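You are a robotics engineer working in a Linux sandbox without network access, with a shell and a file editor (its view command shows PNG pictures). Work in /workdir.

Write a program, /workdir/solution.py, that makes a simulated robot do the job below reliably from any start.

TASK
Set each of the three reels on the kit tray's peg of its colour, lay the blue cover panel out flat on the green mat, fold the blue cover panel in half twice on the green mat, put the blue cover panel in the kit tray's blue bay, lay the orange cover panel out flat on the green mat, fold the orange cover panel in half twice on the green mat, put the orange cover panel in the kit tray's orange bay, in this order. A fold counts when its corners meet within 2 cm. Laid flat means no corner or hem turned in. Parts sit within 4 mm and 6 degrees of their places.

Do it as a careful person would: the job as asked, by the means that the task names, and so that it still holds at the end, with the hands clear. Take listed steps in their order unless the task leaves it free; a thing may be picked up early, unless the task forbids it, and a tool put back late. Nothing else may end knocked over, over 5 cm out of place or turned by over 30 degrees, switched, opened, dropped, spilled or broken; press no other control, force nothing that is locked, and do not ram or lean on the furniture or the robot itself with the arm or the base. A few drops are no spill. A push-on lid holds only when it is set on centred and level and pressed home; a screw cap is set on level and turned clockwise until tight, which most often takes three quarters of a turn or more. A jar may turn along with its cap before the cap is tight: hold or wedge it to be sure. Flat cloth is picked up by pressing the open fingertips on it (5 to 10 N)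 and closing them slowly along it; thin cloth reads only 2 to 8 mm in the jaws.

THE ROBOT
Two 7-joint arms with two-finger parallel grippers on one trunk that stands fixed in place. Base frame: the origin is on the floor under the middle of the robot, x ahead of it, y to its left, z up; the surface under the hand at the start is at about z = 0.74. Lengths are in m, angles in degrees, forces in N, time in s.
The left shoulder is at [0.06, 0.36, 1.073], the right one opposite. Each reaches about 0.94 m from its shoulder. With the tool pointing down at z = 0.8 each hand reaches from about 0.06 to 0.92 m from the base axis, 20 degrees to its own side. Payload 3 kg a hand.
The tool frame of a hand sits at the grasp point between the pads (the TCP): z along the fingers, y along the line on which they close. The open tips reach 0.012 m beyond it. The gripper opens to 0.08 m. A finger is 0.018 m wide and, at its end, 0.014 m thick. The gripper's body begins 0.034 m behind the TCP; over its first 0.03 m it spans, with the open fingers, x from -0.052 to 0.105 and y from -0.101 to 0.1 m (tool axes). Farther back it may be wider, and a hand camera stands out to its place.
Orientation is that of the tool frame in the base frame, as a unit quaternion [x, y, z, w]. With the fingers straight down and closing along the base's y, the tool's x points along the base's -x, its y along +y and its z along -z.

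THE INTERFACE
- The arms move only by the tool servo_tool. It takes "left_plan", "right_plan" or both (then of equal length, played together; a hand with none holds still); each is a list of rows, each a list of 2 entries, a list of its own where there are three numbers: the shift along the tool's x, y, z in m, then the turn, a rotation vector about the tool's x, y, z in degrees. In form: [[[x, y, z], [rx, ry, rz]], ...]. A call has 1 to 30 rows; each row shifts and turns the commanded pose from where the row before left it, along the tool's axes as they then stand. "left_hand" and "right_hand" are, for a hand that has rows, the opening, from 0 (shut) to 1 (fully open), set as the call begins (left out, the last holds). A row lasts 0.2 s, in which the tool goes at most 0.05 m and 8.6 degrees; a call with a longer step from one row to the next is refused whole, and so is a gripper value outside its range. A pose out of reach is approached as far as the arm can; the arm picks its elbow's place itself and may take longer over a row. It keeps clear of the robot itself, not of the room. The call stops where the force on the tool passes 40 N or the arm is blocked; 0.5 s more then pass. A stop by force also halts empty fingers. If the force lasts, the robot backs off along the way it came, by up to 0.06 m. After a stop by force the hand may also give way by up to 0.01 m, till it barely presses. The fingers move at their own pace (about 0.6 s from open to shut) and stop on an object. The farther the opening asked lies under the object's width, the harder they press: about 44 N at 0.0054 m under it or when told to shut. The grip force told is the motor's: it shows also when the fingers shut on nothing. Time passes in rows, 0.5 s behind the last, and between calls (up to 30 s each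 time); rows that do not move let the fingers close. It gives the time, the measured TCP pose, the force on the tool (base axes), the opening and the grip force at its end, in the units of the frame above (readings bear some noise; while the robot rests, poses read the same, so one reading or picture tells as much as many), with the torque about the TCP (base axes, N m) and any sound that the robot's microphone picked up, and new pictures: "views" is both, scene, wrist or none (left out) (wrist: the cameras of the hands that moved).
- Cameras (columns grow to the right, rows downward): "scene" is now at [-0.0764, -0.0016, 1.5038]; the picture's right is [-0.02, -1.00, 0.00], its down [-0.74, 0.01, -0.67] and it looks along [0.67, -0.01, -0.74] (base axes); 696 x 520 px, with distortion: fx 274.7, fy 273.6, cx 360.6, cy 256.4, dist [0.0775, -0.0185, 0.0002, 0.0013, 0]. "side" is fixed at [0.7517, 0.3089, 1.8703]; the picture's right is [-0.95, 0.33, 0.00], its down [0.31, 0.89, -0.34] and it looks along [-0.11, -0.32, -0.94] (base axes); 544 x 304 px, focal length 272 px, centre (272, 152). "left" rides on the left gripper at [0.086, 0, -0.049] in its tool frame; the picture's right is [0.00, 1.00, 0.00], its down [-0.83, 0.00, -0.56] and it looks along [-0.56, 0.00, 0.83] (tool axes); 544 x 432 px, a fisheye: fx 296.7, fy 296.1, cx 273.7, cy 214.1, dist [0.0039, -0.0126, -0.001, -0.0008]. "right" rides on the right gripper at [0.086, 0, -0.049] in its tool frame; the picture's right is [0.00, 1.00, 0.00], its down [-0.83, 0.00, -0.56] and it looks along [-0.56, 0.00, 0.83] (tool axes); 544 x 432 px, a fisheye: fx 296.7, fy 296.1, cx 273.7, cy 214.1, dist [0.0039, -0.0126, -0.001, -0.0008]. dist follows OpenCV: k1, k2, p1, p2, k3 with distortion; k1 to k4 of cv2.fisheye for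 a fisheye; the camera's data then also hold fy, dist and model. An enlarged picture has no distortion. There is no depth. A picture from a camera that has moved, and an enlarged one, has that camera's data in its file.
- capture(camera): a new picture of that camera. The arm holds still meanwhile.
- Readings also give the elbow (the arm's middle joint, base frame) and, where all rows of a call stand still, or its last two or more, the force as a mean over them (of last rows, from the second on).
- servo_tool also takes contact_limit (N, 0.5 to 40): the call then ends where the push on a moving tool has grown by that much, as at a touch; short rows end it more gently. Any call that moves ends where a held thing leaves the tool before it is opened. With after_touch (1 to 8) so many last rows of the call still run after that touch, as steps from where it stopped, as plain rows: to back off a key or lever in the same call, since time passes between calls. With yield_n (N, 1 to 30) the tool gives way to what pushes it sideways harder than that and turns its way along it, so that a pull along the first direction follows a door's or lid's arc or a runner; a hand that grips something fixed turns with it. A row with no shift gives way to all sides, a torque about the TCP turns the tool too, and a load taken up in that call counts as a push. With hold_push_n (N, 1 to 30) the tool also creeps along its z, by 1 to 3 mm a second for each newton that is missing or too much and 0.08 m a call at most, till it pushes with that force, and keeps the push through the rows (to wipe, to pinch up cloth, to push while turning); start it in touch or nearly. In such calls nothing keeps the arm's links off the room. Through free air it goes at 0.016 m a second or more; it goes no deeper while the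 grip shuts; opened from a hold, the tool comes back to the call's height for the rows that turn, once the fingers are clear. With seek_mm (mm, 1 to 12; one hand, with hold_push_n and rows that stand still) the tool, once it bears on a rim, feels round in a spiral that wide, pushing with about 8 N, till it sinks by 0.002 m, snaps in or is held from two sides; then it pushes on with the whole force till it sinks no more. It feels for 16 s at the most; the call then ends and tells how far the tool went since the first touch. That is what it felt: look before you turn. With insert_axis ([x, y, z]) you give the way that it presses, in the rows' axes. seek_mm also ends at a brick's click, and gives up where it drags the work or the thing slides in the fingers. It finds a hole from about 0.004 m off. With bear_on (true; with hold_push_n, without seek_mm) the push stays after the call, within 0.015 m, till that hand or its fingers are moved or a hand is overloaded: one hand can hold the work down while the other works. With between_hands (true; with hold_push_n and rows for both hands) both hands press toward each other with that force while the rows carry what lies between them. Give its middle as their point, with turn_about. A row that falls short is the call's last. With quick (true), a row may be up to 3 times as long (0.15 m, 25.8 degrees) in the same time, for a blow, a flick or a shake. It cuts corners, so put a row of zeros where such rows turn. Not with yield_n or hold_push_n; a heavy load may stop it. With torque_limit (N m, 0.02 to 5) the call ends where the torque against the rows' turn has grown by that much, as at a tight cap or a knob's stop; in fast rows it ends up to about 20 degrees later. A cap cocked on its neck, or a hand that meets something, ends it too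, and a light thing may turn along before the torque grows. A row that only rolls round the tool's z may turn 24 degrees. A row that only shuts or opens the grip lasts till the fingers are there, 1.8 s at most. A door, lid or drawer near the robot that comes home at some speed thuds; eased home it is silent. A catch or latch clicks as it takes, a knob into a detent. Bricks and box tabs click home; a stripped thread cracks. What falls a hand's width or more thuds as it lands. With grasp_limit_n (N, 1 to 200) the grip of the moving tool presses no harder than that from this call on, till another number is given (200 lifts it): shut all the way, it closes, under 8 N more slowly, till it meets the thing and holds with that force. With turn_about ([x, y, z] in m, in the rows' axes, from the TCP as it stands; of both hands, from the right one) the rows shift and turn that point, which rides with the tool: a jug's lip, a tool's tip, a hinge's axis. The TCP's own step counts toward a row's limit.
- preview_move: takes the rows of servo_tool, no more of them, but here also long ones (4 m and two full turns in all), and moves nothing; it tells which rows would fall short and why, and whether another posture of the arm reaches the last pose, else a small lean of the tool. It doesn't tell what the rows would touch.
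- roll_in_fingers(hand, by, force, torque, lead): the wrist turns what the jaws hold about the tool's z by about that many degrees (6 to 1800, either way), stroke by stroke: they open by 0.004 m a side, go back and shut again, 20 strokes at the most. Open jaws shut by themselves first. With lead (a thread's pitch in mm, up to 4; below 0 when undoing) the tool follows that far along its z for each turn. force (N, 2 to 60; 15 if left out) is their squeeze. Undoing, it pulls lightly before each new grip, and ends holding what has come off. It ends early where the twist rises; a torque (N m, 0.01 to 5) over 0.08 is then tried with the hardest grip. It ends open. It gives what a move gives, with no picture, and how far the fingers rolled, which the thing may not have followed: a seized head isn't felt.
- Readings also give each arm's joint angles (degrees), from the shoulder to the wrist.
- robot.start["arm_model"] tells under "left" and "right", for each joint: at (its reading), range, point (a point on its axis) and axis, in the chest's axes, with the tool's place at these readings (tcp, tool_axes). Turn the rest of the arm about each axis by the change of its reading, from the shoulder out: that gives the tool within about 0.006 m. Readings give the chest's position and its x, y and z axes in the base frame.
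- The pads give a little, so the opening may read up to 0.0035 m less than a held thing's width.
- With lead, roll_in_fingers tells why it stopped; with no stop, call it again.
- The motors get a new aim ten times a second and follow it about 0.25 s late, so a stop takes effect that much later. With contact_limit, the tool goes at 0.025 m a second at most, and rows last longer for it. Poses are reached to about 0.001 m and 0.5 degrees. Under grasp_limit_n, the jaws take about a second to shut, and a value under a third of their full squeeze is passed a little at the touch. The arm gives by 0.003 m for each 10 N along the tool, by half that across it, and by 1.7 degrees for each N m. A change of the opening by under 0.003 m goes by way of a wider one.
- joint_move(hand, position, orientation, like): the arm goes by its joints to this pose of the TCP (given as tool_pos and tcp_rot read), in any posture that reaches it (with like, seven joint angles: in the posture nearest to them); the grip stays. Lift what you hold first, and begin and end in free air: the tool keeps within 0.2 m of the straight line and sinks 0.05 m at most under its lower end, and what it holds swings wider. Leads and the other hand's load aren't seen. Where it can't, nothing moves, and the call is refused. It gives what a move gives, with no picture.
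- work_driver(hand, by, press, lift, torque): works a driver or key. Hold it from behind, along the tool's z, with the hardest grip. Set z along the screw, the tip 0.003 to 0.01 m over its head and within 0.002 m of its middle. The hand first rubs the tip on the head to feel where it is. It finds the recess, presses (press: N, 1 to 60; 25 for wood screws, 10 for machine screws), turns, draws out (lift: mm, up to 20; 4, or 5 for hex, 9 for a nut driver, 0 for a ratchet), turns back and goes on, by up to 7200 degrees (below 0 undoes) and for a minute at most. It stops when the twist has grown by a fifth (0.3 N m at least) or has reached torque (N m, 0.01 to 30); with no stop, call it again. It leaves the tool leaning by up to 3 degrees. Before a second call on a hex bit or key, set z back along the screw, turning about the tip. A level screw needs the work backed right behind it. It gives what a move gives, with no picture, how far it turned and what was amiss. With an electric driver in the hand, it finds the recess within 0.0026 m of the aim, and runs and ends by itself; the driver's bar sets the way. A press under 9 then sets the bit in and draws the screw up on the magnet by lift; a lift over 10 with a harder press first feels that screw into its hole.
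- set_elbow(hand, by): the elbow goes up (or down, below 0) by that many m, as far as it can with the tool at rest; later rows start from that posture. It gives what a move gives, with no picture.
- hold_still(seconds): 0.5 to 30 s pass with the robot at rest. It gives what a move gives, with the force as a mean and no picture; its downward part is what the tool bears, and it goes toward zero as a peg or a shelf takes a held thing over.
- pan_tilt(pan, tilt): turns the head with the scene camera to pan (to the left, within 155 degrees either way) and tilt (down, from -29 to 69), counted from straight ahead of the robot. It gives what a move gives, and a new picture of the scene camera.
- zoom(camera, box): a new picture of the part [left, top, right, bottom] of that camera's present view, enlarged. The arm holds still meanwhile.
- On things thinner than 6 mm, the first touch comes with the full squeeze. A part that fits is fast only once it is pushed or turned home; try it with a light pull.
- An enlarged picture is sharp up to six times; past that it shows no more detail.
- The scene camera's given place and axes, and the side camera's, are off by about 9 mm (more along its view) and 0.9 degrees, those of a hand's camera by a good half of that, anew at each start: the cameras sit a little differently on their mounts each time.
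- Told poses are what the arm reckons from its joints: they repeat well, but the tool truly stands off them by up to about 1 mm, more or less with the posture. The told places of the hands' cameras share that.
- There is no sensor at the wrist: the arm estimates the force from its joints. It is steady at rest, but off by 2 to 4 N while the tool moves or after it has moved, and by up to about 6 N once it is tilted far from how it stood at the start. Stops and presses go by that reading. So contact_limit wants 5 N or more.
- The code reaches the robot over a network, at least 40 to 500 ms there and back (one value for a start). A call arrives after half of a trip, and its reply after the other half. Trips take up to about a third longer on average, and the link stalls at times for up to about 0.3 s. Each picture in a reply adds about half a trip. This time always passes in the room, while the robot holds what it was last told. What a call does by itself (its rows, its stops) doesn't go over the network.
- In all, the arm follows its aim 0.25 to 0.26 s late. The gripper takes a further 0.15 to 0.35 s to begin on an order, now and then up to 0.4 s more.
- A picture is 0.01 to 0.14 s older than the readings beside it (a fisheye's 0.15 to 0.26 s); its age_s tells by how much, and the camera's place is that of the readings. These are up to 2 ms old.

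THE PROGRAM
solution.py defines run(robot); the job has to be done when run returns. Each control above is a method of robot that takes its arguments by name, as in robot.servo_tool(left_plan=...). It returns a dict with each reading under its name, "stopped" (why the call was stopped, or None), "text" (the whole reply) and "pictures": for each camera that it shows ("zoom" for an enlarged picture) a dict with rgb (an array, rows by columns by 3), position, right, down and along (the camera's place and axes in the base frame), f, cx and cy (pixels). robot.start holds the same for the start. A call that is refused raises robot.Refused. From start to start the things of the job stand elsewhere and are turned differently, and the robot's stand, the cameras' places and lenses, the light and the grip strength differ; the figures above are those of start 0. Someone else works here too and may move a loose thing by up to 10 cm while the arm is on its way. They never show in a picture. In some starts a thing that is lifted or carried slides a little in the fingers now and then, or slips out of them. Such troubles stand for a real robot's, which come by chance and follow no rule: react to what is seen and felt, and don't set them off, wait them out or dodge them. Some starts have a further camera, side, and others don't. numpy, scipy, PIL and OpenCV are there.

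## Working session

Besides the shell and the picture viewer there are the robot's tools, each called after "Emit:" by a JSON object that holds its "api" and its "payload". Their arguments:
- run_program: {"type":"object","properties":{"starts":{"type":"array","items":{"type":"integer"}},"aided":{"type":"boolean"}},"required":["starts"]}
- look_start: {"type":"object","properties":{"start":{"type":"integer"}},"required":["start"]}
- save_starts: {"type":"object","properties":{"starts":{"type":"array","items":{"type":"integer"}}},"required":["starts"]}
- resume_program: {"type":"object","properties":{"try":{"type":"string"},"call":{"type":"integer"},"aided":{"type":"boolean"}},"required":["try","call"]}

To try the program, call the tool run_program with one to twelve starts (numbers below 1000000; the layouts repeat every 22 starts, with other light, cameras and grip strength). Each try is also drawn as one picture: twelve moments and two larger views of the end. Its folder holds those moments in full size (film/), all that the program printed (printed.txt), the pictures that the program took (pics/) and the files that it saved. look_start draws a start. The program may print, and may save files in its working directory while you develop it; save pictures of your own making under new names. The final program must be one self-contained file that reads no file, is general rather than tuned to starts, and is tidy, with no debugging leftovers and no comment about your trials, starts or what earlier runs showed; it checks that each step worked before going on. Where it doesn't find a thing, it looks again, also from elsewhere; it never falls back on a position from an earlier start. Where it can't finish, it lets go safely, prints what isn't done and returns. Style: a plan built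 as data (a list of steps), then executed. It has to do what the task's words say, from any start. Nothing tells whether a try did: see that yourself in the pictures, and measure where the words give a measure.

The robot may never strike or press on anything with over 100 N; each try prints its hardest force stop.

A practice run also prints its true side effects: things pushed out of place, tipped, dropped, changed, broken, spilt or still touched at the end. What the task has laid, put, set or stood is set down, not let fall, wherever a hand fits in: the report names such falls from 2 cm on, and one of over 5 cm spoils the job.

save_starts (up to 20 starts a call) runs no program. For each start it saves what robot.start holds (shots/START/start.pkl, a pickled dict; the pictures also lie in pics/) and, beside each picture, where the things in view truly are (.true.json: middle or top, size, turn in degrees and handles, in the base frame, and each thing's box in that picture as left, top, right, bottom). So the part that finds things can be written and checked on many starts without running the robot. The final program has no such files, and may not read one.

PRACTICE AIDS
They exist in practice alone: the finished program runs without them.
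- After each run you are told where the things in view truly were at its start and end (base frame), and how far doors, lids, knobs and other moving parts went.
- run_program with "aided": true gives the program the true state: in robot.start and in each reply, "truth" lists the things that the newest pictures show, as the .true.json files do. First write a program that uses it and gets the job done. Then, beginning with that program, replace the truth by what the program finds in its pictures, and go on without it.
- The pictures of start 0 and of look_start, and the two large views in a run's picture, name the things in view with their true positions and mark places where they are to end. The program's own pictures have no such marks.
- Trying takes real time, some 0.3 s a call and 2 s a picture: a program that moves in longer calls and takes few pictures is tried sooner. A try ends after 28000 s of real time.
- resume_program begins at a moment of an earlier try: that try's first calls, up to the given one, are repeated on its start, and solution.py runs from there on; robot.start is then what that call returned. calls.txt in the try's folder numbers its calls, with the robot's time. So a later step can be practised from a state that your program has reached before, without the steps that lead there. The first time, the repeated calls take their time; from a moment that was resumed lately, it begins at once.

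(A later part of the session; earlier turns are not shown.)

```bash
cd /workdir && cat dev/lib1.py && cat dev/e16.py && cat dev/cam.py
```

```text
import math, time, pickle
import numpy as np, cv2
from scipy.spatial.transform import Rotation as Rot
DOWN = Rot.from_quat([0, 1, 0, 0])
BOTH=['left','right']; SIDE=dict(left=1,right=-1)
def rot(q):
    return Rot.from_euler('z', q[3], degrees=True) * DOWN * Rot.from_euler('y', q[4], degrees=True) * Rot.from_euler('x', q[5], degrees=True)
def P(xy, z, yaw=0, pitch=0, roll=0): return np.array([xy[0], xy[1], z, yaw, pitch, roll], float)
def up(q,dz): return q+[0,0,dz,0,0,0]
def unit(v): return np.asarray(v,float)/np.linalg.norm(v)
def ang(v): return np.degrees(np.arctan2(v[1],v[0]))
def lean(p): p=np.radians(abs(p)); return 0.009*np.sin(p)-0.012*(1-np.cos(p))
class Bot:
    def __init__(s, robot):
        s.r = robot; s.last = dict(robot.start); s.n = 0; s.t0=time.time()
    def upd(s, rep):
        s.last.update(rep); s.n += 1; return rep
    def q(s, h):
        R = Rot.from_quat(s.last[h + '_tcp_rot'])
        M = R.as_matrix(); y = M[:,1]
        yaw = np.degrees(np.arctan2(-y[0], y[1]))
        e = (DOWN.inv() * Rot.from_euler('z', -yaw, degrees=True) * R).as_euler('YXZ', degrees=True)
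        if h == 'left' and yaw > 120: yaw -= 360
        if h == 'right' and yaw < -120: yaw += 360
        return np.array([*s.last[h + '_tool_pos'], yaw, e[0], e[1]])
    def show(s, tag='', hands=('left','right')):
        L = s.last
        print(f"[{s.n}] {tag} t={L['time_s']} {(L.get('stopped') or '')[:90]}", *[f"| {h[0]} {np.round(s.q(h)[:3],4).tolist()} F={L[h+'_ft_force']} w={L[h+'_gripper_width']}" for h in hands], flush=True)
    def truth(s, key='panel',tag=''):
        for t in s.last.get('truth', []):
            if key in t['name'] and 'own_corners' in t:
                C = np.array(t['own_corners']); D = np.linalg.norm(C[:,None]-C[None],axis=2)
                print(f'{tag}[{s.n}]', t['name'][:1], ' '.join(f'{c[0]*1000:.0f},{c[1]*1000:.0f},{c[2]*1000-740:.0f}' for c in C), 'top', round(t['top_z']*1000-740), 'open', t['lies_open'], 'd', *[int(1000*D[i,j]) for i,j in ((0,1),(1,2),(2,3),(3,0),(0,2),(1,3))],flush=True)
    def move(s, left=None, right=None, step=0.045, turn=8.0, tail=0, **kw):
        ways = {h: [s.q(h)] + [np.array(x, float) for x in w] for h, w in (('left', left), ('right', right)) if w is not None}
        rows = {h: [] for h in ways}
        cur = {h: (w[0][:3], Rot.from_quat(s.last[h + '_tcp_rot'])) for h, w in ways.items()}
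        for k in range(1, len(next(iter(ways.values())))):
            n = 1
            for w in ways.values():
                d = w[k] - w[k-1]
                n = max(n, math.ceil(np.linalg.norm(d[:3]) / step - 1e-6), math.ceil(np.linalg.norm(d[3:]) / turn - 1e-6))
            for h, w in ways.items():
                for i in range(1, n + 1):
                    q = w[k-1] + (w[k] - w[k-1]) * i / n; p, R = cur[h]; R2 = rot(q)
                    rows[h].append([R.inv().apply(q[:3] - p).tolist(), np.degrees((R.inv() * R2).as_rotvec()).tolist()]); cur[h] = (q[:3], R2)
        for h in rows: rows[h] += [[[0,0,0],[0,0,0]]] * tail
        N = len(next(iter(rows.values())))
        for i in range(0, N, 30):
            rep = s.upd(s.r.servo_tool(**{h + '_plan': r[i:i+30] for h, r in rows.items()}, **kw))
            if rep['stopped']: print('STOP', s.n, rep['stopped'][:80]); break
        for h, w in ways.items():
            if np.linalg.norm(s.q(h)[:2] - w[-1][:2]) > 0.008 and not rep['stopped']:
                print('SHORT', h, np.round(s.q(h),3), np.round(w[-1],3), [l for l in rep['text'].split('\n') if not l.startswith(('left_','right_','chest','head','time'))]); raise SystemExit
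        return rep
    def rel(s, hands, d, **kw):
        d = np.r_[d, np.zeros(6-len(d))]
        return s.move(**{h: [s.q(h) + d] for h in hands}, **kw)
    def still(s, hands, n=1, **kw):
        return s.upd(s.r.servo_tool(**{h + '_plan': [[[0,0,0],[0,0,0]]] * n for h in hands}, **kw))
    def cap(s, cam):
        return s.upd(s.r.capture(camera=cam))['pictures'][cam]
    def zoom(s, cam, box):
        return s.upd(s.r.zoom(camera=cam, box=box))['pictures']['zoom']
    def w(s,h): return s.last[h+'_gripper_width']
    def fz(s,h): return s.last[h+'_ft_force'][2]
def T(b, name):
    for t in b.last['truth']:
        if t['name'] == name: return t
def corners(b,name='blue cover panel'): return np.array(T(b,name)['own_corners'])[:,:2]
def box_of(pic, xy, half=0.25):
    pts=np.array([[xy[0]+a*half,xy[1]+c*half,0.742] for a in (-1,1) for c in (-1,1)])-pic['position']
    u=pic['cx']+pic['f']*(pts@pic['right'])/(pts@pic['along']); v=pic['cy']+pic['f']*(pts@pic['down'])/(pts@pic['along'])
    return [int(u.min()),int(v.min()),int(u.max()),int(v.max())]
def snap(b, tag, box=None, key='panel'):
    p = b.cap('scene') if box is None else b.zoom('scene', box)
    b.truth(key,f"{tag} t{b.last['time_s']:.0f}"); return p
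VAR = {0.6659: 0, 0.6409: 1, 0.5927: 2, 0.5776: 3, 0.5211: 4, 0.5643: 5, 0.5245: 6, 0.6151: 7}
def variant(robot): return VAR.get(robot.start['left_tool_pos'][0],0)
def path(b,ways,tail=0,**kw):
    rows={}
    for h,w in ways.items():
        rows[h]=[]
        for a,c in zip(w[:-1],w[1:]):
            R=rot(a); rows[h].append([R.inv().apply(c[:3]-a[:3]).tolist(), np.degrees((R.inv()*rot(c)).as_rotvec()).tolist()])
        rows[h]+=[[[0,0,0],[0,0,0]]]*tail
    return b.upd(b.r.servo_tool(**{h+'_plan':r for h,r in rows.items()},**kw))
def hands(H,w): return {h+'_hand':min(1.0,max(0.0,w/0.08)) for h in H}
def elbows(b,H,to=1.25):
    for h in H:
        q=b.q(h); r=np.hypot(q[0]-0.06,q[1]-0.36*SIDE[h]); e=b.last[h+'_elbow'][2]
        if r<0.57 and e>to+0.03: b.upd(b.r.set_elbow(hand=h,by=round(to-e,3)))
def sink(b,dz,n=5,tail=2):
    return path(b,{h:[up(b.q(h),-d*i/n) for i in range(n+1)] for h,d in dz.items()},tail=tail)
def seat(b,poses,w,pre=0.0023):
    H=list(poses)
    b.move(**{h:[up(q,0.05),up(q,0.02)] for h,q in poses.items()},**hands(H,w))
    elbows(b,H)
    b.move(**{h:[up(q,0.007),up(q,0.002)] for h,q in poses.items()})
    sink(b,{h:b.q(h)[2]-q[2]+pre for h,q in poses.items()})
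    for i in range(2):
        if all(5.5<=b.fz(h)<=11 for h in H): break
        sink(b,{h:np.clip((8-b.fz(h))*0.0003,-0.001,0.002) for h in H},n=2)
def fmt(b,H): return '/'.join(f"{b.w(h)*1000:.1f}:{b.fz(h):.0f}:{b.q(h)[2]*1000-750:.1f}" for h in H)+('!' if b.last['stopped'] else '')
def pinch(b,poses,w=0.055,limit=12,mid=None):
    H=list(poses); seat(b,poses,w); log=[fmt(b,H)]
    if mid:
        b.still(H,1,grasp_limit_n=limit,**hands(H,w/2)); log.append(fmt(b,H)); mid()
    b.still(H,1,grasp_limit_n=limit,**hands(H,0)); log.append(fmt(b,H))
    b.still(H,2,grasp_limit_n=200,**hands(H,0)); log.append(fmt(b,H))
    print('PINCH',*log,'elb',*[np.round(b.last[h+'_elbow'][1:],2).tolist() for h in H],f'[{b.n}]',flush=True)
def drag(b,h,p,yaw,d,dyaw=0,z=0.7533,force=6,speed=0.1):
    b.move(**{h:[P(p,0.83,yaw)],h+'_hand':1.0})
    seat(b,{h:P(p,z,yaw)},0.08,0.001)
    b.rel([h],[d[0],d[1],0,dyaw], step=speed*0.2, hold_push_n=force)
    b.rel([h],[0,0,0.06])
def park(b, mat):
    b.move(left=[np.r_[b.q('left')[:2],0.88,b.q('left')[3:]],P([mat[0]+0.05,mat[1]+0.33],1.0,-90)], right=[np.r_[b.q('right')[:2],0.88,b.q('right')[3:]],P([mat[0]+0.05,mat[1]-0.3],1.0,90)])
def fold1(b,mat,sg,PT=8,shift=0.0,name='blue cover panel'):
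    """sg: side (+1 left) on which the open edge ends; left near, right far"""
    C=corners(b,name); C=C[np.argsort(C[:,0])]; N=C[:2].mean(0); F=C[2:].mean(0); e=unit(F-N); a=ang(e); n=np.array([-e[1],e[0]])
    R=F-0.018*e+sg*shift*n; L=N+0.018*e+sg*shift*n; d=np.linalg.norm(L-R)/2; z=0.7553+lean(PT)
    b.move(left=[P(L+[-0.03,0.1],0.87,a,-PT)],right=[P(R+[0.03,-0.1],0.87,a+180,-PT)])
    pinch(b,dict(left=P(L,z,a,-PT),right=P(R,z,a+180,-PT)))
    way=[(0,0.80),(0,0.915),(-0.10,0.92),(-0.06,0.885),(0.06,0.77),(0.075,0.76)]
    b.move(left=[P(mat+[-d,-sg*y],z,0,-PT) for y,z in way],right=[P(mat+[d,-sg*y],z,180,-PT) for y,z in way],step=0.025)
    b.still(BOTH,1,left_hand=0.3,right_hand=0.3)
    b.rel(BOTH,[0,-sg*0.04,0.005],step=0.015)
    b.rel(BOTH,[0,0,0.04])
    park(b,mat)
def fold2(b,mat,sg,PS=15,line=0.003,bulge=0.0065,name='blue cover panel',w=0.055):
    C=np.array(T(b,name)['own_corners']); C=C[np.argsort(C[:,0])]
    A=C[:2,:2].mean(0); B=C[2:,:2].mean(0); M=(A+B)/2; u=unit(B-A); n=np.array([-u[1],u[0]])*sg; a=ang(u)
    K=corners(b,name); bot=K[[1,2]]
    out=((bot-M)@n).mean(); print('bottom sticks out',round(2*out,4))
    off=0.009*np.cos(np.radians(PS))-0.012*np.sin(np.radians(PS))
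    S=M+n*(out+bulge-line-off); Q=M-n*0.150; hs,hq=('left','right') if sg>0 else ('right','left')
    yaw=dict(left=-90,right=90); pit={hs:-PS,hq:-8}; pos={hs:S,hq:Q}
    b.move(**{h:[P(pos[h]+[0,0.04*SIDE[h]],0.87,a+yaw[h],pit[h])] for h in BOTH})
    pinch(b,{hs:P(S,0.7553+lean(PS),a+yaw[hs],-PS),hq:P(Q,0.756+lean(8),a+yaw[hq],-8)},w=w,mid=lambda:b.zoom(hs,[150,240,394,432]))
    c=(S+Q)/2; d=np.linalg.norm(S-Q)/2
    way=[(0,0.80),(0,0.885),(-0.08,0.89),(-0.05,0.86),(0.05,0.772),(0.065,0.762)]
    mv=lambda way: b.move(**{h:[P(c+[-x,d*SIDE[h]],z,yaw[h],pit[h]) for x,z in way] for h in BOTH},step=0.025)
    mv(way[:2]); b.cap(hs); b.truth(name,'lifted')
    mv(way[2:])
    b.still(BOTH,1,left_hand=0.3,right_hand=0.3)
    b.rel(BOTH,[-0.04,0,0.005],step=0.015)
    b.rel(BOTH,[0,0,0.04])
    park(b,mat)
def prefix(b,mat):
    O=np.array(T(b,'orange cover panel')['centre'][:2]); C=corners(b)
    b.move(right=[P([0.45,-0.2],0.95,90)])
    drag(b,'left',O+[0.04,0.10],-45,[0.09,0.06])
    a=ang(C[2]-C[1])
    drag(b,'left',(C[2]+C[3])/2-[0.03,0],a,[0.085,0],-a,speed=0.06)
    b.move(left=[P([0.5,0.35],0.95,-90)])
    b.cap('left'); C=corners(b); a=ang(C[2]-C[1]); p=(C[1]+C[2])/2+[0,0.02]
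    drag(b,'right',p,90+a,mat+[0,-0.15]-p,-a,z=0.7553,force=7,speed=0.06)
    park(b,mat)
def letgo(b,H):
    b.still(H,1,**hands(H,0.06)); b.rel(H,[0,0,0.05],step=0.02)
def fold1(b,mat,sg=1,PT=8,shift=0.002,name='blue cover panel',cy=0.0):
    C=corners(b,name); C=C[np.argsort(C[:,0])]; N=C[:2].mean(0); F=C[2:].mean(0); e=unit(F-N); a=ang(e); n=np.array([-e[1],e[0]])
    R=F-0.006*e+sg*shift*n; L=N+0.024*e+sg*shift*n; d=np.linalg.norm(L-R)/2; z=0.7553+lean(PT)
    b.move(left=[P(L+[-0.03,0.1],0.87,a,-PT)],right=[P(R+[0.03,-0.1],0.87,a+180,-PT)])
    pinch(b,dict(left=P(L,z,a,-PT),right=P(R,z,a+180,-PT)))
    way=[(0,0.80),(0,0.915),(-0.14,0.92),(-0.10,0.885),(0.03,0.78),(0.07,0.765)]
    b.move(left=[P(mat+[-d+0.008,cy-sg*y],z,0,-PT) for y,z in way],right=[P(mat+[d+0.008,cy-sg*y],z,180,-PT) for y,z in way],step=0.025)
    letgo(b,BOTH)
    park(b,mat)
def scoop(b,G,depth=0.046,gap=0.009,roll=1.7,stage=0.009,z=0.7544,end=0.0):
    """G: hand -> (edge point, inward normal, yaw, pitch)"""
    H=list(G); w=depth+gap
    def q(h,x,r=roll):
        edge,n,yaw,pitch=G[h]; sgn=np.sign(rot(P([0,0],0,yaw)).as_matrix()[:2,1]@n)
        return P(edge+n*(depth-x/2),z+lean(pitch)+(w/2+0.007)*np.sin(np.radians(roll)),yaw,pitch,-sgn*r)
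    seat(b,{h:q(h,w) for h in H},w); log=[fmt(b,H)]
    xs=np.linspace(w,0,int(round(w/stage))+1)
    for x0,x in zip(xs[:-1],xs[1:]):
        r=path(b,{h:[q(h,x0),q(h,x)] for h in H},tail=1,**hands(H,max(x,end))); log.append(fmt(b,H))
        if r['stopped'] and x>0: sink(b,{h:0.002 for h in H},n=3)
    b.still(H,2,**hands(H,end)); log.append(fmt(b,H))
    print('SCOOP',*log,f'[{b.n}]',flush=True)
def pat(b,h,p,yaw,z,w=0.0):
    b.move(**{h:[P(p,0.80,yaw)]},**hands([h],w)); b.move(**{h:[P(p,z+0.004,yaw),P(p,z,yaw)]},step=0.008,tail=2); b.rel([h],[0,0,0.04])
def R2(a): return Rot.from_euler('z',a,degrees=True).as_matrix()[:2,:2]
def seat(b,poses,w,pre=0.0023,f=8):
    H=list(poses)
    b.move(**{h:[up(q,0.05),up(q,0.02)] for h,q in poses.items()},**hands(H,w))
    elbows(b,H)
    b.move(**{h:[up(q,0.007),up(q,0.002)] for h,q in poses.items()})
    sink(b,{h:b.q(h)[2]-q[2]+pre+(f-8)*0.0003 for h,q in poses.items()})
    for i in range(2):
        if all(f-2.5<=b.fz(h)<=f+3 for h in H): break
        sink(b,{h:np.clip((f-b.fz(h))*0.0003,-0.001,0.002) for h in H},n=2)
def scoop(b,h,edge,n,yaw,depth=0.046,gap=0.009,roll=1.7,stage=0.009,z=0.7544,f=8,soft=0):
    H=[h]; w=depth+gap; sgn=np.sign(rot(P([0,0],0,yaw)).as_matrix()[:2,1]@n)
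    q=lambda x: P(edge+n*(depth-x/2),z+(w/2+0.007)*np.sin(np.radians(roll)),yaw,0,-sgn*roll)
    seat(b,{h:q(w)},w,f=f)
    inner=lambda: (b.q(h)[:2]-edge)@n+b.w(h)/2
    note=lambda: f"{b.w(h)*1000:.1f}:{b.fz(h):.0f}:{(inner()-depth)*1000:.1f}"+('!' if b.last['stopped'] else '')
    log=[note(),f"M{np.dot(b.last[h+'_moment'][:2],[n[1],-n[0]]):.2f} r{b.q(h)[5]*-sgn:.1f}"]
    if soft:
        xs=np.linspace(w,0,16)
        for k in range(0,15,5):
            path(b,{h:[q(x) for x in xs[k:k+6]]},grasp_limit_n=soft,**hands(H,0)); log.append(note())
    else:
        xs=np.linspace(w,0,int(round(w/stage))+1)
        for x0,x in zip(xs[:-1],xs[1:]):
            r=path(b,{h:[q(x0),q(x)]},tail=1,**hands(H,x)); log.append(note())
            if r['stopped'] and x>0: sink(b,{h:0.002},n=3)
    b.still(H,2,grasp_limit_n=200,**hands(H,0)); log.append(note())
    print('SCOOP',*log,f'[{b.n}]',flush=True)
VAR.update({0.6556: 8, 0.5004: 9, 0.5286: 10, 0.554: 11})
BLUE='blue cover panel'
def elbows(b,H,to=1.25):
    for h in H:
        q=b.q(h); r=np.hypot(q[0]-0.06,q[1]-0.36*SIDE[h]); e=b.last[h+'_elbow'][2]
        if h=='left' and r<0.57 and e>to+0.03: b.upd(b.r.set_elbow(hand=h,by=round(to-e,3)))
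def scoop(b,h,edge,n,yaw,depth=0.046,gap=0.009,roll=1.7,stage=0.009,z=0.7544,f=8,ease=0.02):
    H=[h]; w=depth+gap; sgn=np.sign(rot(P([0,0],0,yaw)).as_matrix()[:2,1]@n)
    q=lambda x: P(edge+n*(depth-x/2),z+(w/2+0.007)*np.sin(np.radians(roll)),yaw,0,-sgn*roll)
    seat(b,{h:q(w)},w,f=f)
    note=lambda: f"{b.w(h)*1000:.0f}:{b.fz(h):.0f}"+('!' if b.last['stopped'] else '')
    log=[note()]
    xs=np.linspace(w,ease,int(round((w-ease)/stage))+1)
    for x0,x in zip(xs[:-1],xs[1:]):
        r=path(b,{h:[q(x0),q(x)]},tail=1,**hands(H,x)); log.append(note())
        if r['stopped'] and x>0: sink(b,{h:0.002},n=3)
    if ease: path(b,{h:[q(ease),up(q(ease),0.003)]},tail=1); path(b,{h:[q(ease),q(0)]},tail=1,**hands(H,0))
    b.still(H,2,grasp_limit_n=200,**hands(H,0))
    print('SCOOP',*log,f'w={b.w(h)*1000:.1f} [{b.n}]',flush=True)
def stack(b,name,tag,K=None):
    t=T(b,name); C=np.array(t['own_corners']); D=np.linalg.norm(C[:,None]-C[None],axis=2); m=C.mean(0)
    print(f"{tag}[{b.n}] @{m[0]*1000:.0f},{m[1]*1000:.0f}",' '.join(f'{c[0]:.0f},{c[1]:.0f},{c[2]:.0f}' for c in (C-[m[0],m[1],0.742])*1000),f"top {t['top_z']*1000-742:.0f} MAX {D.max()*1000:.0f}",flush=True)
def pinch(b,poses,w=0.055,f=8):
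    H=list(poses); seat(b,poses,w,f=f); log=[fmt(b,H)]
    b.still(H,1,grasp_limit_n=1.5*f,**hands(H,0)); log.append(fmt(b,H))
    b.still(H,2,grasp_limit_n=200,**hands(H,0)); log.append(fmt(b,H))
    print('PINCH',*log,f'[{b.n}]',flush=True)
def pair(c,d,a,z,PT=8):
    """left hand at angle a from centre c, right opposite, cameras outward"""
    e=R2(a)[:,0]; return dict(left=P(c+d*e,z,a-180,-PT),right=P(c-d*e,z,a,-PT))
def both(b,ways,**kw): return b.move(left=[w['left'] for w in ways],right=[w['right'] for w in ways],**kw)
def fold1(b,mat,an=0.002,af=0.002,PT=8,name=BLUE,over=0.028):
    C=corners(b,name); C=C[np.argsort(C[:,0])]; N=C[:2].mean(0); F=C[2:].mean(0); e=unit(F-N); n=np.array([-e[1],e[0]])
    R=F-0.006*e+af*n; L=N+0.024*e+an*n; d=np.linalg.norm(L-R)/2; z=0.7553+lean(PT); c=(L+R)/2; a=ang(L-R)%360
    both(b,[pair(c,d+0.02,a-20,0.87)])
    pinch(b,pair(c,d,a,z))
    end=mat+[-0.015,0.195+over-0.156]
    both(b,[pair(c,d,a,0.80),pair(c,d,a,0.94)]+[pair(c+(end+[0,0.1]-c)*k/6,d,a*(1-k/6),0.945) for k in range(1,7)],step=0.03)
    both(b,[pair(end+[0,y],d,0,z) for y,z in [(0.21,0.92),(0.17,0.885),(0.04,0.78),(0,0.765)]],step=0.025)
    letgo(b,BOTH)
    both(b,[pair(end,d,0,0.88),pair(end+[0.03,0.05],0.25,90,0.98)])
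def fold2(b,mat,name=BLUE,table=False,f=8,w=0.055,PT=8,q=0.150):
    C=corners(b,name); C=C[np.argsort(C[:,0])]; A=C[:2].mean(0); B=C[2:].mean(0); M=(A+B)/2; u=unit(B-A); n=np.array([-u[1],u[0]]); a=ang(n)
    d=(q-0.018)/2; c=M-n*(0.018+d); zt=0.7540+lean(PT)
    both(b,[pair(c,d+0.04,a,0.87)])
    G=pair(c,d,a,zt)
    if table:
        pinch(b,dict(left=G['left']),w,f); c=c+n*0.145; G=pair(c,d,a,zt)
        b.move(left=[up(b.q('left'),0.004),up(G['left'],0.002)],step=0.015); b.cap('left'); b.truth(name,'dragged')
        b.move(right=[up(G['right'],0.08)]); pinch(b,dict(right=G['right']),w,f)
    else:
        G['right'][2]+=0.002; pinch(b,G,w,f)
    b.zoom('left',[130,150,414,432]); b.zoom('right',[130,150,414,432]); b.truth(name,'pinched')
    end=mat+[0.07,0.03]
    both(b,[pair(c,d,a,0.80),pair(c,d,a,0.90),pair(end-[0.1,0],d,90,0.91)],step=0.025); b.cap('scene'); stack(b,name,'hang')
    both(b,[pair(end-[x,0],d,90,z) for x,z in [(0.18,0.89),(0.145,0.86),(0.035,0.778),(0,0.766)]],step=0.025)
    b.cap('left'); stack(b,name,'held')
    letgo(b,BOTH); both(b,[pair(end,d,90,0.88),pair(end,0.3,90,0.98)])
def carry(b,mat,name=BLUE,depth=0.04,**kw):
    h='right'; K=corners(b,name).mean(0); b.cap('scene'); bay=T(b,"kit tray's blue bay"); c=np.array(bay['top'][:2]); out=unit(c-np.array(T(b,'kit tray')['centre'][:2]))
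    n=np.array([-1.,0]); E=K+[0.135,-0.083]; yaw=90; L=0.137; turn=ang(out); m=R2(turn)@n
    b.move(right=[P(E,0.86,yaw)])
    scoop(b,h,E,n,yaw,depth=depth,roll=2.4,**kw); b.zoom(h,[130,150,414,432]); stack(b,name,'scooped')
    g=b.q(h)[:2]; y2=yaw+turn; F=L-depth; e=c-m*(L/2-depth+0.002)
    b.move(right=[P(g+n*0.02,0.80,yaw),P(g+n*0.07,0.83+F,yaw),P(e+m*(F+0.005),0.83+F,y2)],step=0.025)
    b.move(right=[P(e+m*F*s,0.764+F*z,y2) for s,z in ((1.05,1.26),(0.65,0.69),(0.12,0.17),(0,0))],step=0.02)
    b.rel([h],-m*0.012,step=0.01,**hands([h],0.035)); b.rel([h],[0,0,0.07]); b.cap(h); stack(b,name,'in bay')
def fold1(b,mat,an=0.002,af=0.003,PT=8,name=BLUE,cy=0.07):
    C=corners(b,name); C=C[np.argsort(C[:,0])]; N=C[:2].mean(0); F=C[2:].mean(0); e=unit(F-N); n=np.array([-e[1],e[0]])
    R=F-0.006*e+af*n; L=N+0.024*e+an*n; d=np.linalg.norm(L-R)/2; z=0.7553+lean(PT); c=(L+R)/2; a=ang(L-R)%360
    both(b,[pair(c,d+0.02,a-20,0.87)])
    pinch(b,pair(c,d,a,z))
    end=mat+[0.008,cy-0.07]
    both(b,[pair(c,d,a,0.80)]+[pair(end+[0,y],d,180,z) for y,z in [(0.07,0.915),(0.21,0.92),(0.17,0.885),(0.04,0.78),(0,0.765)]],step=0.025)
    letgo(b,BOTH)
    both(b,[pair(end,d,180,0.88),pair(end+[0.03,0.06],0.30,90,0.98)])
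def offs(b,tag,name=BLUE):
    t=T(b,name); C=np.array(t['own_corners'])[:,:2]; u=unit(C[2]-C[1]); n=np.array([-u[1],u[0]]); F=np.array([u,n])
    a=F@(C[0]-C[1]); c=F@(C[3]-C[2])
    print(f"{tag}[{b.n}] near {a[0]*1000:.0f},{a[1]*1000:.0f} far {c[0]*1000:.0f},{c[1]*1000:.0f} ang {ang(u):.1f} top {t['top_z']*1000-742:.0f}",flush=True)
    return a,c,u,n,C
def classic(b,box,sg,off,depth=0.046,name=BLUE):
    h='right'; C=corners(b,name); u=unit(C[2]-C[1]); n=np.array([-u[1],u[0]]); yaw=ang(u)+90; m=u*sg
    A,B=(C[[0,1]],C[[2,3]]) if sg>0 else (C[[2,3]],C[[0,1]])
    E=A[np.argmin(A@m)]@m*m+(A.mean(0)@n-off)*n+u*0.006; Ln=(B.mean(0)-A.mean(0))@m; side=(B.mean(0)-A.mean(0))@n
    b.move(right=[P(E,0.86,yaw)]); scoop(b,h,E,m,yaw,depth=depth,ease=0)
    b.zoom(h,[130,150,414,432])
    o=A.mean(0)-off*n+u*0.006*0; r=Ln/2-depth; c=o+m*Ln/2
    way=[P(c-m*r*np.cos(t)+n*side*t/np.pi,0.758+0.85*r*np.sin(t)+0.008*t/np.pi,yaw) for t in np.linspace(0.3,np.pi,9)]
    b.move(right=way,step=0.02); b.cap('left'); stack(b,name,'held')
    q=b.q(h); path(b,{h:[q+np.r_[m*0.007*i,-0.0015*min(i,3),0,0,0] for i in range(10)]},right_hand=0.6)
    b.rel([h],[0,0,0.06]); b.move(right=[P(c+[0,-0.25],0.95,90)]); b.zoom('scene',box); stack(b,name,'fold2')
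    return m,n
def zig(b,mat,box,name=BLUE,depth=0.046,off=0.082):
    h='right'
    C=corners(b,name); C=C[np.argsort(C[:,0])]; A=C[:2].mean(0); B=C[2:].mean(0); u=unit(B-A); a=ang(u); n=np.array([-u[1],u[0]])
    E=A-n*off+u*0.003
    b.move(right=[P(E+[0,-0.03],0.86,a+90)])
    scoop(b,h,E,u,a+90,depth=depth,ease=0); b.zoom(h,[130,150,414,432])
    go=lambda way,o=mat+[-0.08,0.13]: b.move(right=[P(o+[x,-off],0.754+z,90) for x,z in way],step=0.025)
    go([(0.01,0.06),(-0.03,0.2),(-0.06,0.26),(-0.02,0.215),(0.07,0.17),(0.19,0.075)]); b.cap(h); b.truth(name,'flipped')
    C=np.array(T(b,name)['own_corners']); K=C[np.argsort(C[:,2])[:2],:2].mean(0)+[0,0.005]
    go([(0.14,0.10),(0.095,0.07),(0.06,0.025),(depth+0.002,0.012)],K)
    b.rel([h],[-0.028,0,0],step=0.01,**hands([h],0.06)); b.rel([h],[0,0,0.06]); b.move(right=[P(K+[0.1,-0.3],0.95,90)]); b.zoom('scene',box); stack(b,name,'fold2')
    return -u,n
def jog(b,box,out,along,name=BLUE):
    h='right'; C=corners(b,name); s=C@out
    if s.max()-s.min()<0.007: return
    yaw=(ang(out)+180+45)%180-45; p=out*(s.max()+0.009+0.006)+along*((C@along).mean()-0.02); d=-out*(s.max()-s.min()+0.006-0.001)
    b.move(right=[P(p,0.82,yaw)],right_hand=0); seat(b,{h:P(p,0.7544,yaw)},0,f=5); q=b.q(h)
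    path(b,{h:[q+np.r_[d*i/6,0,0,0,0] for i in range(7)]},tail=1); b.cap('left'); stack(b,name,'  pushing')
    b.move(right=[P(b.q(h)[:2]+out*0.01,0.758,yaw),P(b.q(h)[:2]+out*0.01,0.84,yaw)]); b.cap(h); stack(b,name,f'jog{out.round(0)}')
def run(robot):
    V=variant(robot); print('variant',V)
    b = Bot(robot); mat=np.array(T(b,'green mat')['top'][:2]); BOX=box_of(robot.start['pictures']['scene'],mat+[0,0.03],0.21)
    prefix(b,mat); b.cap('scene')
    fold1(b,mat,cy=0.05)
    b.zoom('scene',BOX); offs(b,'fold1')
    if V<9: m,n=classic(b,BOX,[1,-1][V%2],[0.082,0.062,0.072][V//3])
    else: m,n=zig(b,mat,BOX)
    jog(b,BOX,m,n); jog(b,BOX,n,m)
    b.move(right=[P(mat+[0.0,-0.25],0.95,90)]); b.zoom('scene',BOX)
import numpy as np, cv2, json
def project(pic, P):
    P = np.asarray(P, float)
    d = P - pic['position']
    x, y, z = d @ np.asarray(pic['right']), d @ np.asarray(pic['down']), d @ np.asarray(pic['along'])
    k = pic.get('dist')
    if pic.get('model') == 'fisheye':
        r = np.hypot(x, y) + 1e-12; t = np.arctan2(r, z); t2 = t * t
        s = t * (1 + t2 * (k[0] + t2 * (k[1] + t2 * (k[2] + t2 * k[3])))) / r
        a, b = x * s, y * s; ok = t < 1.15
    else:
        ok = z > 1e-3; z = np.where(ok, z, 1.0); a, b = x / z, y / z
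        if k is not None:
            r2 = a * a + b * b; g = 1 + r2 * (k[0] + r2 * (k[1] + r2 * k[4])); ok &= r2 < 3
            a, b = a * g + 2 * k[2] * a * b + k[3] * (r2 + 2 * a * a), b * g + k[2] * (r2 + 2 * b * b) + 2 * k[3] * a * b
    uv = np.stack([pic['cx'] + pic['f'] * a, pic['cy'] + pic.get('fy', pic['f']) * b], -1)
    return np.where(ok[..., None], uv, -1e4)
def ortho(pic, x0, x1, y0, y1, z=0.742, res=0.002):
    xs = np.arange(x1, x0, -res); ys = np.arange(y1, y0, -res)
    X, Y = np.meshgrid(xs, ys, indexing='ij')
    uv = project(pic, np.stack([X, Y, np.full_like(X, z)], -1)).astype(np.float32)
    return cv2.remap(pic['rgb'], uv[..., 0], uv[..., 1], cv2.INTER_LINEAR)
def load(f):
    p = json.load(open(f[:-4] + '.json')); p = {k: (np.array(v) if isinstance(v, list) else v) for k, v in p.items()}
    p['rgb'] = cv2.imread(f)[..., ::-1].copy(); return p
def grid(im, x1, y1, res, step=0.1):
    im = im.copy()
    for x in np.arange(-1, 2, step):
        r = int(round((x1 - x) / res))
        if 0 <= r < im.shape[0]: im[r, ::4] = 255; cv2.putText(im, f'{x:.2f}', (0, r), 0, 0.35, (255, 255, 0), 1)
    for y in np.arange(-1, 2, step):
        c = int(round((y1 - y) / res))
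        if 0 <= c < im.shape[1]: im[::4, c] = 255; cv2.putText(im, f'{y:.2f}', (c, 10), 0, 0.35, (255, 255, 0), 1)
    return im
```

```bash
cd /workdir && cat dev/e15.py | head -60; cat dev/sheet.py; cat dev/tab.py; python3 dev/tab.py; ls runs | tail -20; ls runs/043_start3
```

```text
def fold1(b,mat,an=0.002,af=0.003,PT=8,name=BLUE,cy=0.0):
    C=corners(b,name); C=C[np.argsort(C[:,0])]; N=C[:2].mean(0); F=C[2:].mean(0); e=unit(F-N); n=np.array([-e[1],e[0]])
    R=F-0.006*e+af*n; L=N+0.024*e+an*n; d=np.linalg.norm(L-R)/2; z=0.7553+lean(PT); c=(L+R)/2; a=ang(L-R)%360
    both(b,[pair(c,d+0.02,a-20,0.87)])
    pinch(b,pair(c,d,a,z))
    end=mat+[0.008,cy-0.07]
    both(b,[pair(c,d,a,0.80)]+[pair(end+[0,y],d,180,z) for y,z in [(0.07,0.915),(0.21,0.92),(0.17,0.885),(0.04,0.78),(0,0.765)]],step=0.025)
    letgo(b,BOTH)
    both(b,[pair(end,d,180,0.88),pair(end+[0.03,0.06],0.27,90,0.98)])
def offs(b,tag,name=BLUE):
    t=T(b,name); C=np.array(t['own_corners'])[:,:2]; u=unit(C[2]-C[1]); n=np.array([-u[1],u[0]]); F=np.array([u,n])
    a=F@(C[0]-C[1]); c=F@(C[3]-C[2])
    print(f"{tag}[{b.n}] near {a[0]*1000:.0f},{a[1]*1000:.0f} far {c[0]*1000:.0f},{c[1]*1000:.0f} len {np.linalg.norm(C[3]-C[0])*1000:.0f}/{np.linalg.norm(C[2]-C[1])*1000:.0f} ang {ang(u):.1f} top {t['top_z']*1000-742:.0f} c1 {C[1][0]*1000:.0f},{C[1][1]*1000:.0f}",flush=True)
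    return a,c,u,n,C
def trim(b,rec,box,ox=None):
    for k in range(2):
        a,c,u,n,C=offs(b,'state')
        dy=-rec-(a[1]+c[1])/2; dth=-np.degrees((c[1]-a[1])/0.28); dx=0 if ox is None else ox-(a[0]+c[0])/2
        if abs(dy)<0.0025 and abs(dth)<1.2 and abs(dx)<0.003: return
        p=(C[0]+C[3])/2-n*0.035
        print('drag',np.round([dx*1000,dy*1000,dth],1))
        b.move(left=[P(p,0.80,ang(u)-90)],left_hand=1.0)
        seat(b,{'left':P(p,0.7562,ang(u)-90)},0.08,f=6)
        d=u*dx+n*dy; q=b.q('left')
        path(b,{'left':[q+np.array([d[0],d[1],0,dth,0,0])*i/4 for i in range(5)]},tail=1)
        b.rel(['left'],[0,0,0.1]); b.cap('left')
    offs(b,'state')
def strip(b,mat,box,PS,line,w,name=BLUE):
    C=corners(b,name); M=C.mean(0); u=unit(C[2]-C[1]); n=np.array([-u[1],u[0]]); a=ang(n)
    out=((C[[1,2]]-M)@n).mean(); off=0.009*np.cos(np.radians(PS))-0.012*np.sin(np.radians(PS))
    S=M+n*(out+0.0065-line-off); Q=M-n*0.154; c=(S+Q)/2; d=np.linalg.norm(S-Q)/2
    both(b,[pair(c,d+0.04,a,0.87,PS)])
    G=dict(left=P(S,0.7553+lean(PS),a-180,-PS),right=P(Q,0.756+lean(3),a,-3))
    seat(b,G,w); b.zoom('left',[100,150,444,432])
    b.still(BOTH,1,grasp_limit_n=12,**hands(BOTH,0)); b.still(BOTH,2,grasp_limit_n=200,**hands(BOTH,0)); print('PINCH',fmt(b,BOTH))
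    b.zoom('left',[100,150,444,432]); offs(b,'pinched')
    end=mat+[0.07,0.03]
    both(b,[pair(c,d,a,0.80,PS/2),pair(c,d,a,0.90,PS/2),pair(end-[0.1,0],d,90,0.91,PS/2)]+[pair(end-[x,0],d,90,z,PS/2) for x,z in [(0.18,0.89),(0.145,0.86),(0.035,0.778),(0,0.766)]],step=0.025)
    letgo(b,BOTH); both(b,[pair(end,d,90,0.88),pair(end,0.3,90,0.98)]); b.zoom('scene',box); stack(b,name,'fold2')
def run(robot):
    V=variant(robot); sh=[0.005,0.008,0.011][V%3]; rec=[0.005,0.008][V//6]; w=[0.055,0.045][V//3%2]; print('variant',V,sh,rec,w)
    b = Bot(robot); mat=np.array(T(b,'green mat')['top'][:2]); BOX=box_of(robot.start['pictures']['scene'],mat+[0,0.03],0.21)
    prefix(b,mat); b.cap('scene')
    fold1(b,mat,sh,sh+0.001,cy=0.02)
    b.zoom('scene',BOX)
    trim(b,rec,BOX)
    strip(b,mat,BOX,8,0.004,w)
import sys,cv2,numpy as np,glob
# usage: sheet.py out cols width files...
out,cols,W=sys.argv[1],int(sys.argv[2]),int(sys.argv[3])
ims=[]
for f in sys.argv[4:]:
    im=cv2.imread(f); h,w=im.shape[:2]
    im=cv2.resize(im,(W,int(h*W/w)),interpolation=cv2.INTER_AREA)
    t=f.split('/')[1].split('start')[-1]+':'+f.split('/')[-1][:-4]
    cv2.putText(im,t,(4,14),0,0.5,(0,0,0),3);cv2.putText(im,t,(4,14),0,0.5,(0,255,255),1)
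    ims.append(im)
rows=[]
for i in range(0,len(ims),cols):
    r=ims[i:i+cols]; H=max(x.shape[0] for x in r)
    r=[np.pad(x,((0,H-x.shape[0]),(0,0),(0,0))) for x in r]+[np.zeros((H,W,3),np.uint8)]*(cols-len(r))
    rows.append(np.hstack(r))
cv2.imwrite(out,np.vstack(rows))
import json,glob,numpy as np
def tr(s):
    d={}
    for f in glob.glob(f'shots/{s}/pics/*.true.json'):
        j=json.load(open(f)); j=j if isinstance(j,list) else j.get('things',j)
        for t in j: d[t['name']]=t
    return d
if __name__=='__main__':
  for s in range(22):
    d=tr(s); m=np.array(d['green mat']['top'][:2]); t=d['kit tray']
    R=lambda p:(np.hypot(p[0]-.06,p[1]+.36),np.hypot(p[0]-.06,p[1]-.36))
    f=lambda p:f'{p[0]*100:.0f},{p[1]*100:.0f}'
    print(s,'mat',f(m),'tray',f(t['centre']),'rel',f(np.array(t['centre'][:2])-m),[v for k,v in t.items() if 'turn' in k or 'yaw' in k],'bays',*[f(d[f"kit tray's {c} bay"]['top'])+f"({R(d[f'''kit tray's {c} bay''']['top'])[0]*100:.0f})" for c in('blue','orange')],'| reels',*[f(d[n]['centre'])+'(%.0f/%.0f)'%tuple(np.array(R(d[n]['centre']))*100) for n in('orange thread reel','blue thread reel','elastic reel') if n in d],'| B',f(np.array(d['blue cover panel']['centre'][:2])-m),'O',f(np.array(d['orange cover panel']['centre'][:2])-m))
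0 mat 59,2 tray 66,-39 rel 7,-40 [120.0] bays 76,-33(70) 56,-45(50) | reels 60,-6(62/68) 89,-8(87/94) 88,2(90/88) | B -7,32 O 21,32
1 mat 44,-14 tray 57,-37 rel 13,-23 [-100.0] bays 46,-35(40) 69,-39(63) | reels 48,1(56/55) 78,-12(76/86) 69,-15(66/81) | B -8,33 O 15,34
2 mat 44,6 tray 56,-32 rel 12,-39 [68.0] bays 66,-36(60) 45,-28(40) | reels 71,-1(73/75) 52,5(62/55) 52,-5(56/62) | B -8,34 O 17,32
3 mat 54,-4 tray 55,-21 rel 1,-18 [-4.0] bays 54,-32(48) 56,-9(56) | reels 82,-1(84/84) 72,7(79/72) 78,-12(76/87) | B -8,31 O 15,30
4 mat 49,2 tray 61,-38 rel 12,-40 [113.0] bays 72,-34(66) 50,-43(45) | reels 54,-13(53/69) 85,6(89/84) 83,-4(84/87) | B -8,32 O 20,35
5 mat 54,-4 tray 59,-38 rel 5,-35 [96.0] bays 71,-37(65) 48,-40(42) | reels 84,-3(85/87) 81,-14(78/90) 57,-11(57/69) | B -7,35 O 20,35
6 mat 44,-4 tray 60,-41 rel 16,-38 [-95.0] bays 49,-40(43) 72,-42(66) | reels 63,-15(61/77) 66,-8(66/74) 73,2(77/75) | B -8,34 O 18,33
7 mat 44,-4 tray 49,-41 rel 5,-37 [106.0] bays 60,-38(54) 38,-44(33) | reels 51,-16(49/69) 55,-3(59/62) 66,-11(65/76) | B -8,34 O 18,31
8 mat 54,-4 tray 60,-37 rel 6,-33 [-91.0] bays 48,-37(42) 71,-37(65) | reels 76,-4(77/80) 80,-13(78/89) 60,-14(58/74) | B -6,33 O 20,26
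9 mat 49,2 tray 65,-32 rel 16,-33 [-132.0] bays 56,-24(52) 73,-39(67) | reels 70,16(83/67) 53,2(60/58) 76,2(80/78) | B -7,36 O 20,35
10 mat 59,-8 tray 70,-37 rel 10,-29 [92.0] bays 81,-37(75) 58,-38(52) | reels 85,-8(84/90) 78,-1(80/81) 61,-15(59/75) | B -8,30 O 17,30
11 mat 49,2 tray 58,-39 rel 9,-41 [-100.0] bays 47,-37(41) 70,-41(64) | reels 44,-11(45/60) 74,-3(76/78) 58,-8(60/68) | B -7,35 O 18,32
12 mat 49,-8 tray 64,-47 rel 15,-38 [-97.0] bays 52,-46(47) 75,-48(70) | reels 75,-9(74/83) 60,-12(59/72) 49,-20(46/70) | B -6,35 O 17,37
13 mat 49,2 tray 54,-36 rel 5,-37 [-80.0] bays 43,-38(37) 66,-34(60) | reels 71,7(78/71) 58,-10(58/70) 50,-6(53/60) | B -8,36 O 21,27
14 mat 49,2 tray 60,-39 rel 11,-41 [93.0] bays 72,-39(66) 49,-40(43) | reels 78,-7(77/83) 71,-9(71/79) 51,-11(51/65) | B -7,35 O 20,34
15 mat 49,2 tray 50,-18 rel 1,-20 [-173.0] bays 48,-7(51) 51,-30(46) | reels 80,3(83/81) 69,-18(66/83) 76,-15(73/87) | B -8,35 O 17,33
16 mat 49,2 tray 59,-36 rel 10,-37 [-98.0] bays 47,-34(41) 70,-37(64) | reels 76,-7(76/82) 62,-15(60/75) 56,2(63/61) | B -7,37 O 15,26
17 mat 49,2 tray 62,-35 rel 14,-36 [113.0] bays 73,-30(67) 52,-39(46) | reels 47,-8(50/60) 55,2(62/59) 59,-11(59/71) | B -8,34 O 15,34
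18 mat 49,-8 tray 57,-46 rel 8,-38 [93.0] bays 69,-45(63) 46,-47(41) | reels 72,-24(67/89) 79,-8(78/85) 71,-6(71/77) | B -9,32 O 17,35
19 mat 54,-4 tray 62,-36 rel 8,-32 [16.0] bays 65,-47(60) 59,-24(54) | reels 78,-9(77/85) 85,-6(84/89) 59,-0(64/64) | B -7,34 O 16,38
20 mat 59,2 tray 70,-40 rel 11,-41 [117.0] bays 80,-34(74) 59,-45(54) | reels 84,-13(81/92) 88,10(94/86) 65,-1(68/70) | B -8,31 O 21,31
21 mat 49,2 tray 65,-37 rel 16,-39 [-97.0] bays 54,-36(48) 77,-39(71) | reels 48,-4(53/58) 44,-16(43/64) 75,-1(77/78) | B -8,34 O 20,26
042_start106
042_start128
042_start150
042_start172
042_start18
042_start194
042_start216
042_start238
042_start260
042_start40
042_start62
042_start84
043_start0
043_start1
043_start12
043_start15
043_start19
043_start20
043_start3
043_start9
calls.txt
film
film.png
log.pkl
my_000_scene.png
my_001_all.png
my_002_rightpart.png
my_003_mat.png
my_004_cal.png
my_005_cal.png
my_006_cal.png
my_007_cal.png
my_008_over_black.png
my_009_peg_black.png
my_010_on_black.png
my_011_far_blue.png
my_012_set_blue.png
my_013_over_blue.png
my_014_peg_blue.png
my_015_on_blue.png
my_016_far_orange.png
my_017_set_orange.png
my_018_over_orange.png
my_019_peg_orange.png
my_020_on_orange.png
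my_021_reels_on.png
my_022_trayover.png
pics
printed.txt
solution.py
```

```bash
cd /workdir && cat shots/0/pics/000_scene.true.json | head -c 5000; echo; cat shots/0/pics/000_left.json; ls shots
```

```text
{"time_s": 0.0, "things": [{"name": "kit tray", "centre": [0.657, -0.388, 0.775], "size": [0.236, 0.412, 0.07], "yaw": 120.0, "tilt": 0, "foot_top_z": [0.74, 0.81], "box": [402, 207, 529, 301]}, {"name": "orange thread reel", "centre": [0.601, -0.057, 0.767], "size": [0.036, 0.036, 0.05], "yaw": 143.0, "tilt": 0, "foot_top_z": [0.742, 0.792], "box": [368, 250, 378, 267]}, {"name": "blue thread reel", "centre": [0.888, -0.082, 0.765], "size": [0.036, 0.036, 0.05], "yaw": -56.0, "tilt": 0, "foot_top_z": [0.74, 0.79], "box": [371, 203, 379, 217]}, {"name": "elastic reel", "centre": [0.875, 0.017, 0.757], "size": [0.05, 0.05, 0.034], "yaw": 139.0, "tilt": 0, "foot_top_z": [0.74, 0.774], "box": [346, 207, 358, 220]}, {"name": "blue cover panel", "centre": [0.517, 0.331, 0.74], "corners": [[0.664, 0.491, 0.741], [0.384, 0.517, 0.737], [0.377, 0.177, 0.711], [0.642, 0.15, 0.742]], "top_z": 0.743, "own_corners": [[0.384, 0.517, 0.737], [0.377, 0.177, 0.711], [0.642, 0.15, 0.742], [0.664, 0.491, 0.741]], "lies_open": 1.0, "box": [192, 255, 318, 325]}, {"name": "green mat", "top": [0.59, 0.015, 0.742], "size": [0.39, 0.32], "yaw": -90.0}, {"name": "kit tray's blue bay", "top": [0.757, -0.331, 0.744], "size": [0.23, 0.175], "yaw": 120.0}, {"name": "orange cover panel", "centre": [0.797, 0.333, 0.741], "corners": [[0.959, 0.171, 0.74], [0.925, 0.51, 0.74], [0.644, 0.49, 0.743], [0.678, 0.152, 0.742]], "top_z": 0.744, "own_corners": [[0.959, 0.171, 0.74], [0.925, 0.51, 0.74], [0.644, 0.49, 0.743], [0.678, 0.152, 0.742]], "lies_open": 1.0, "box": [227, 206, 319, 258]}, {"name":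 "kit tray's orange bay", "top": [0.557, -0.446, 0.744], "size": [0.23, 0.175], "yaw": 120.0}]}
{"position": [0.3867, 0.247, 1.0609], "right": [0.0006, 1.0, 0.0], "down": [0.8274, -0.0006, 0.5616], "along": [0.5616, -0.0003, -0.8274], "f": 296.7, "cx": 273.7, "cy": 214.1, "fy": 296.1, "dist": [0.0039, -0.0126, -0.001, -0.0008], "model": "fisheye", "age_s": 0.24}0
1
10
106
11
12
128
13
14
15
150
16
17
172
18
19
194
2
20
21
216
22
23
238
260
3
4
40
5
6
62
7
8
84
9
```

View /workdir/start0/pics/000_scene.png

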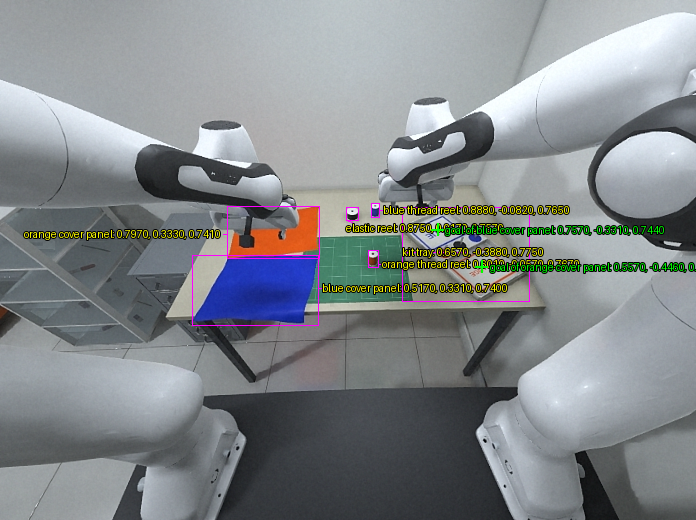

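```bash
cd /workdir && python3 dev/sheet.py dev/s.png 3 640 runs/043_start{0,1,3,9,12,15,19,20}/my_001_all.png
```

```text
(no output)
```

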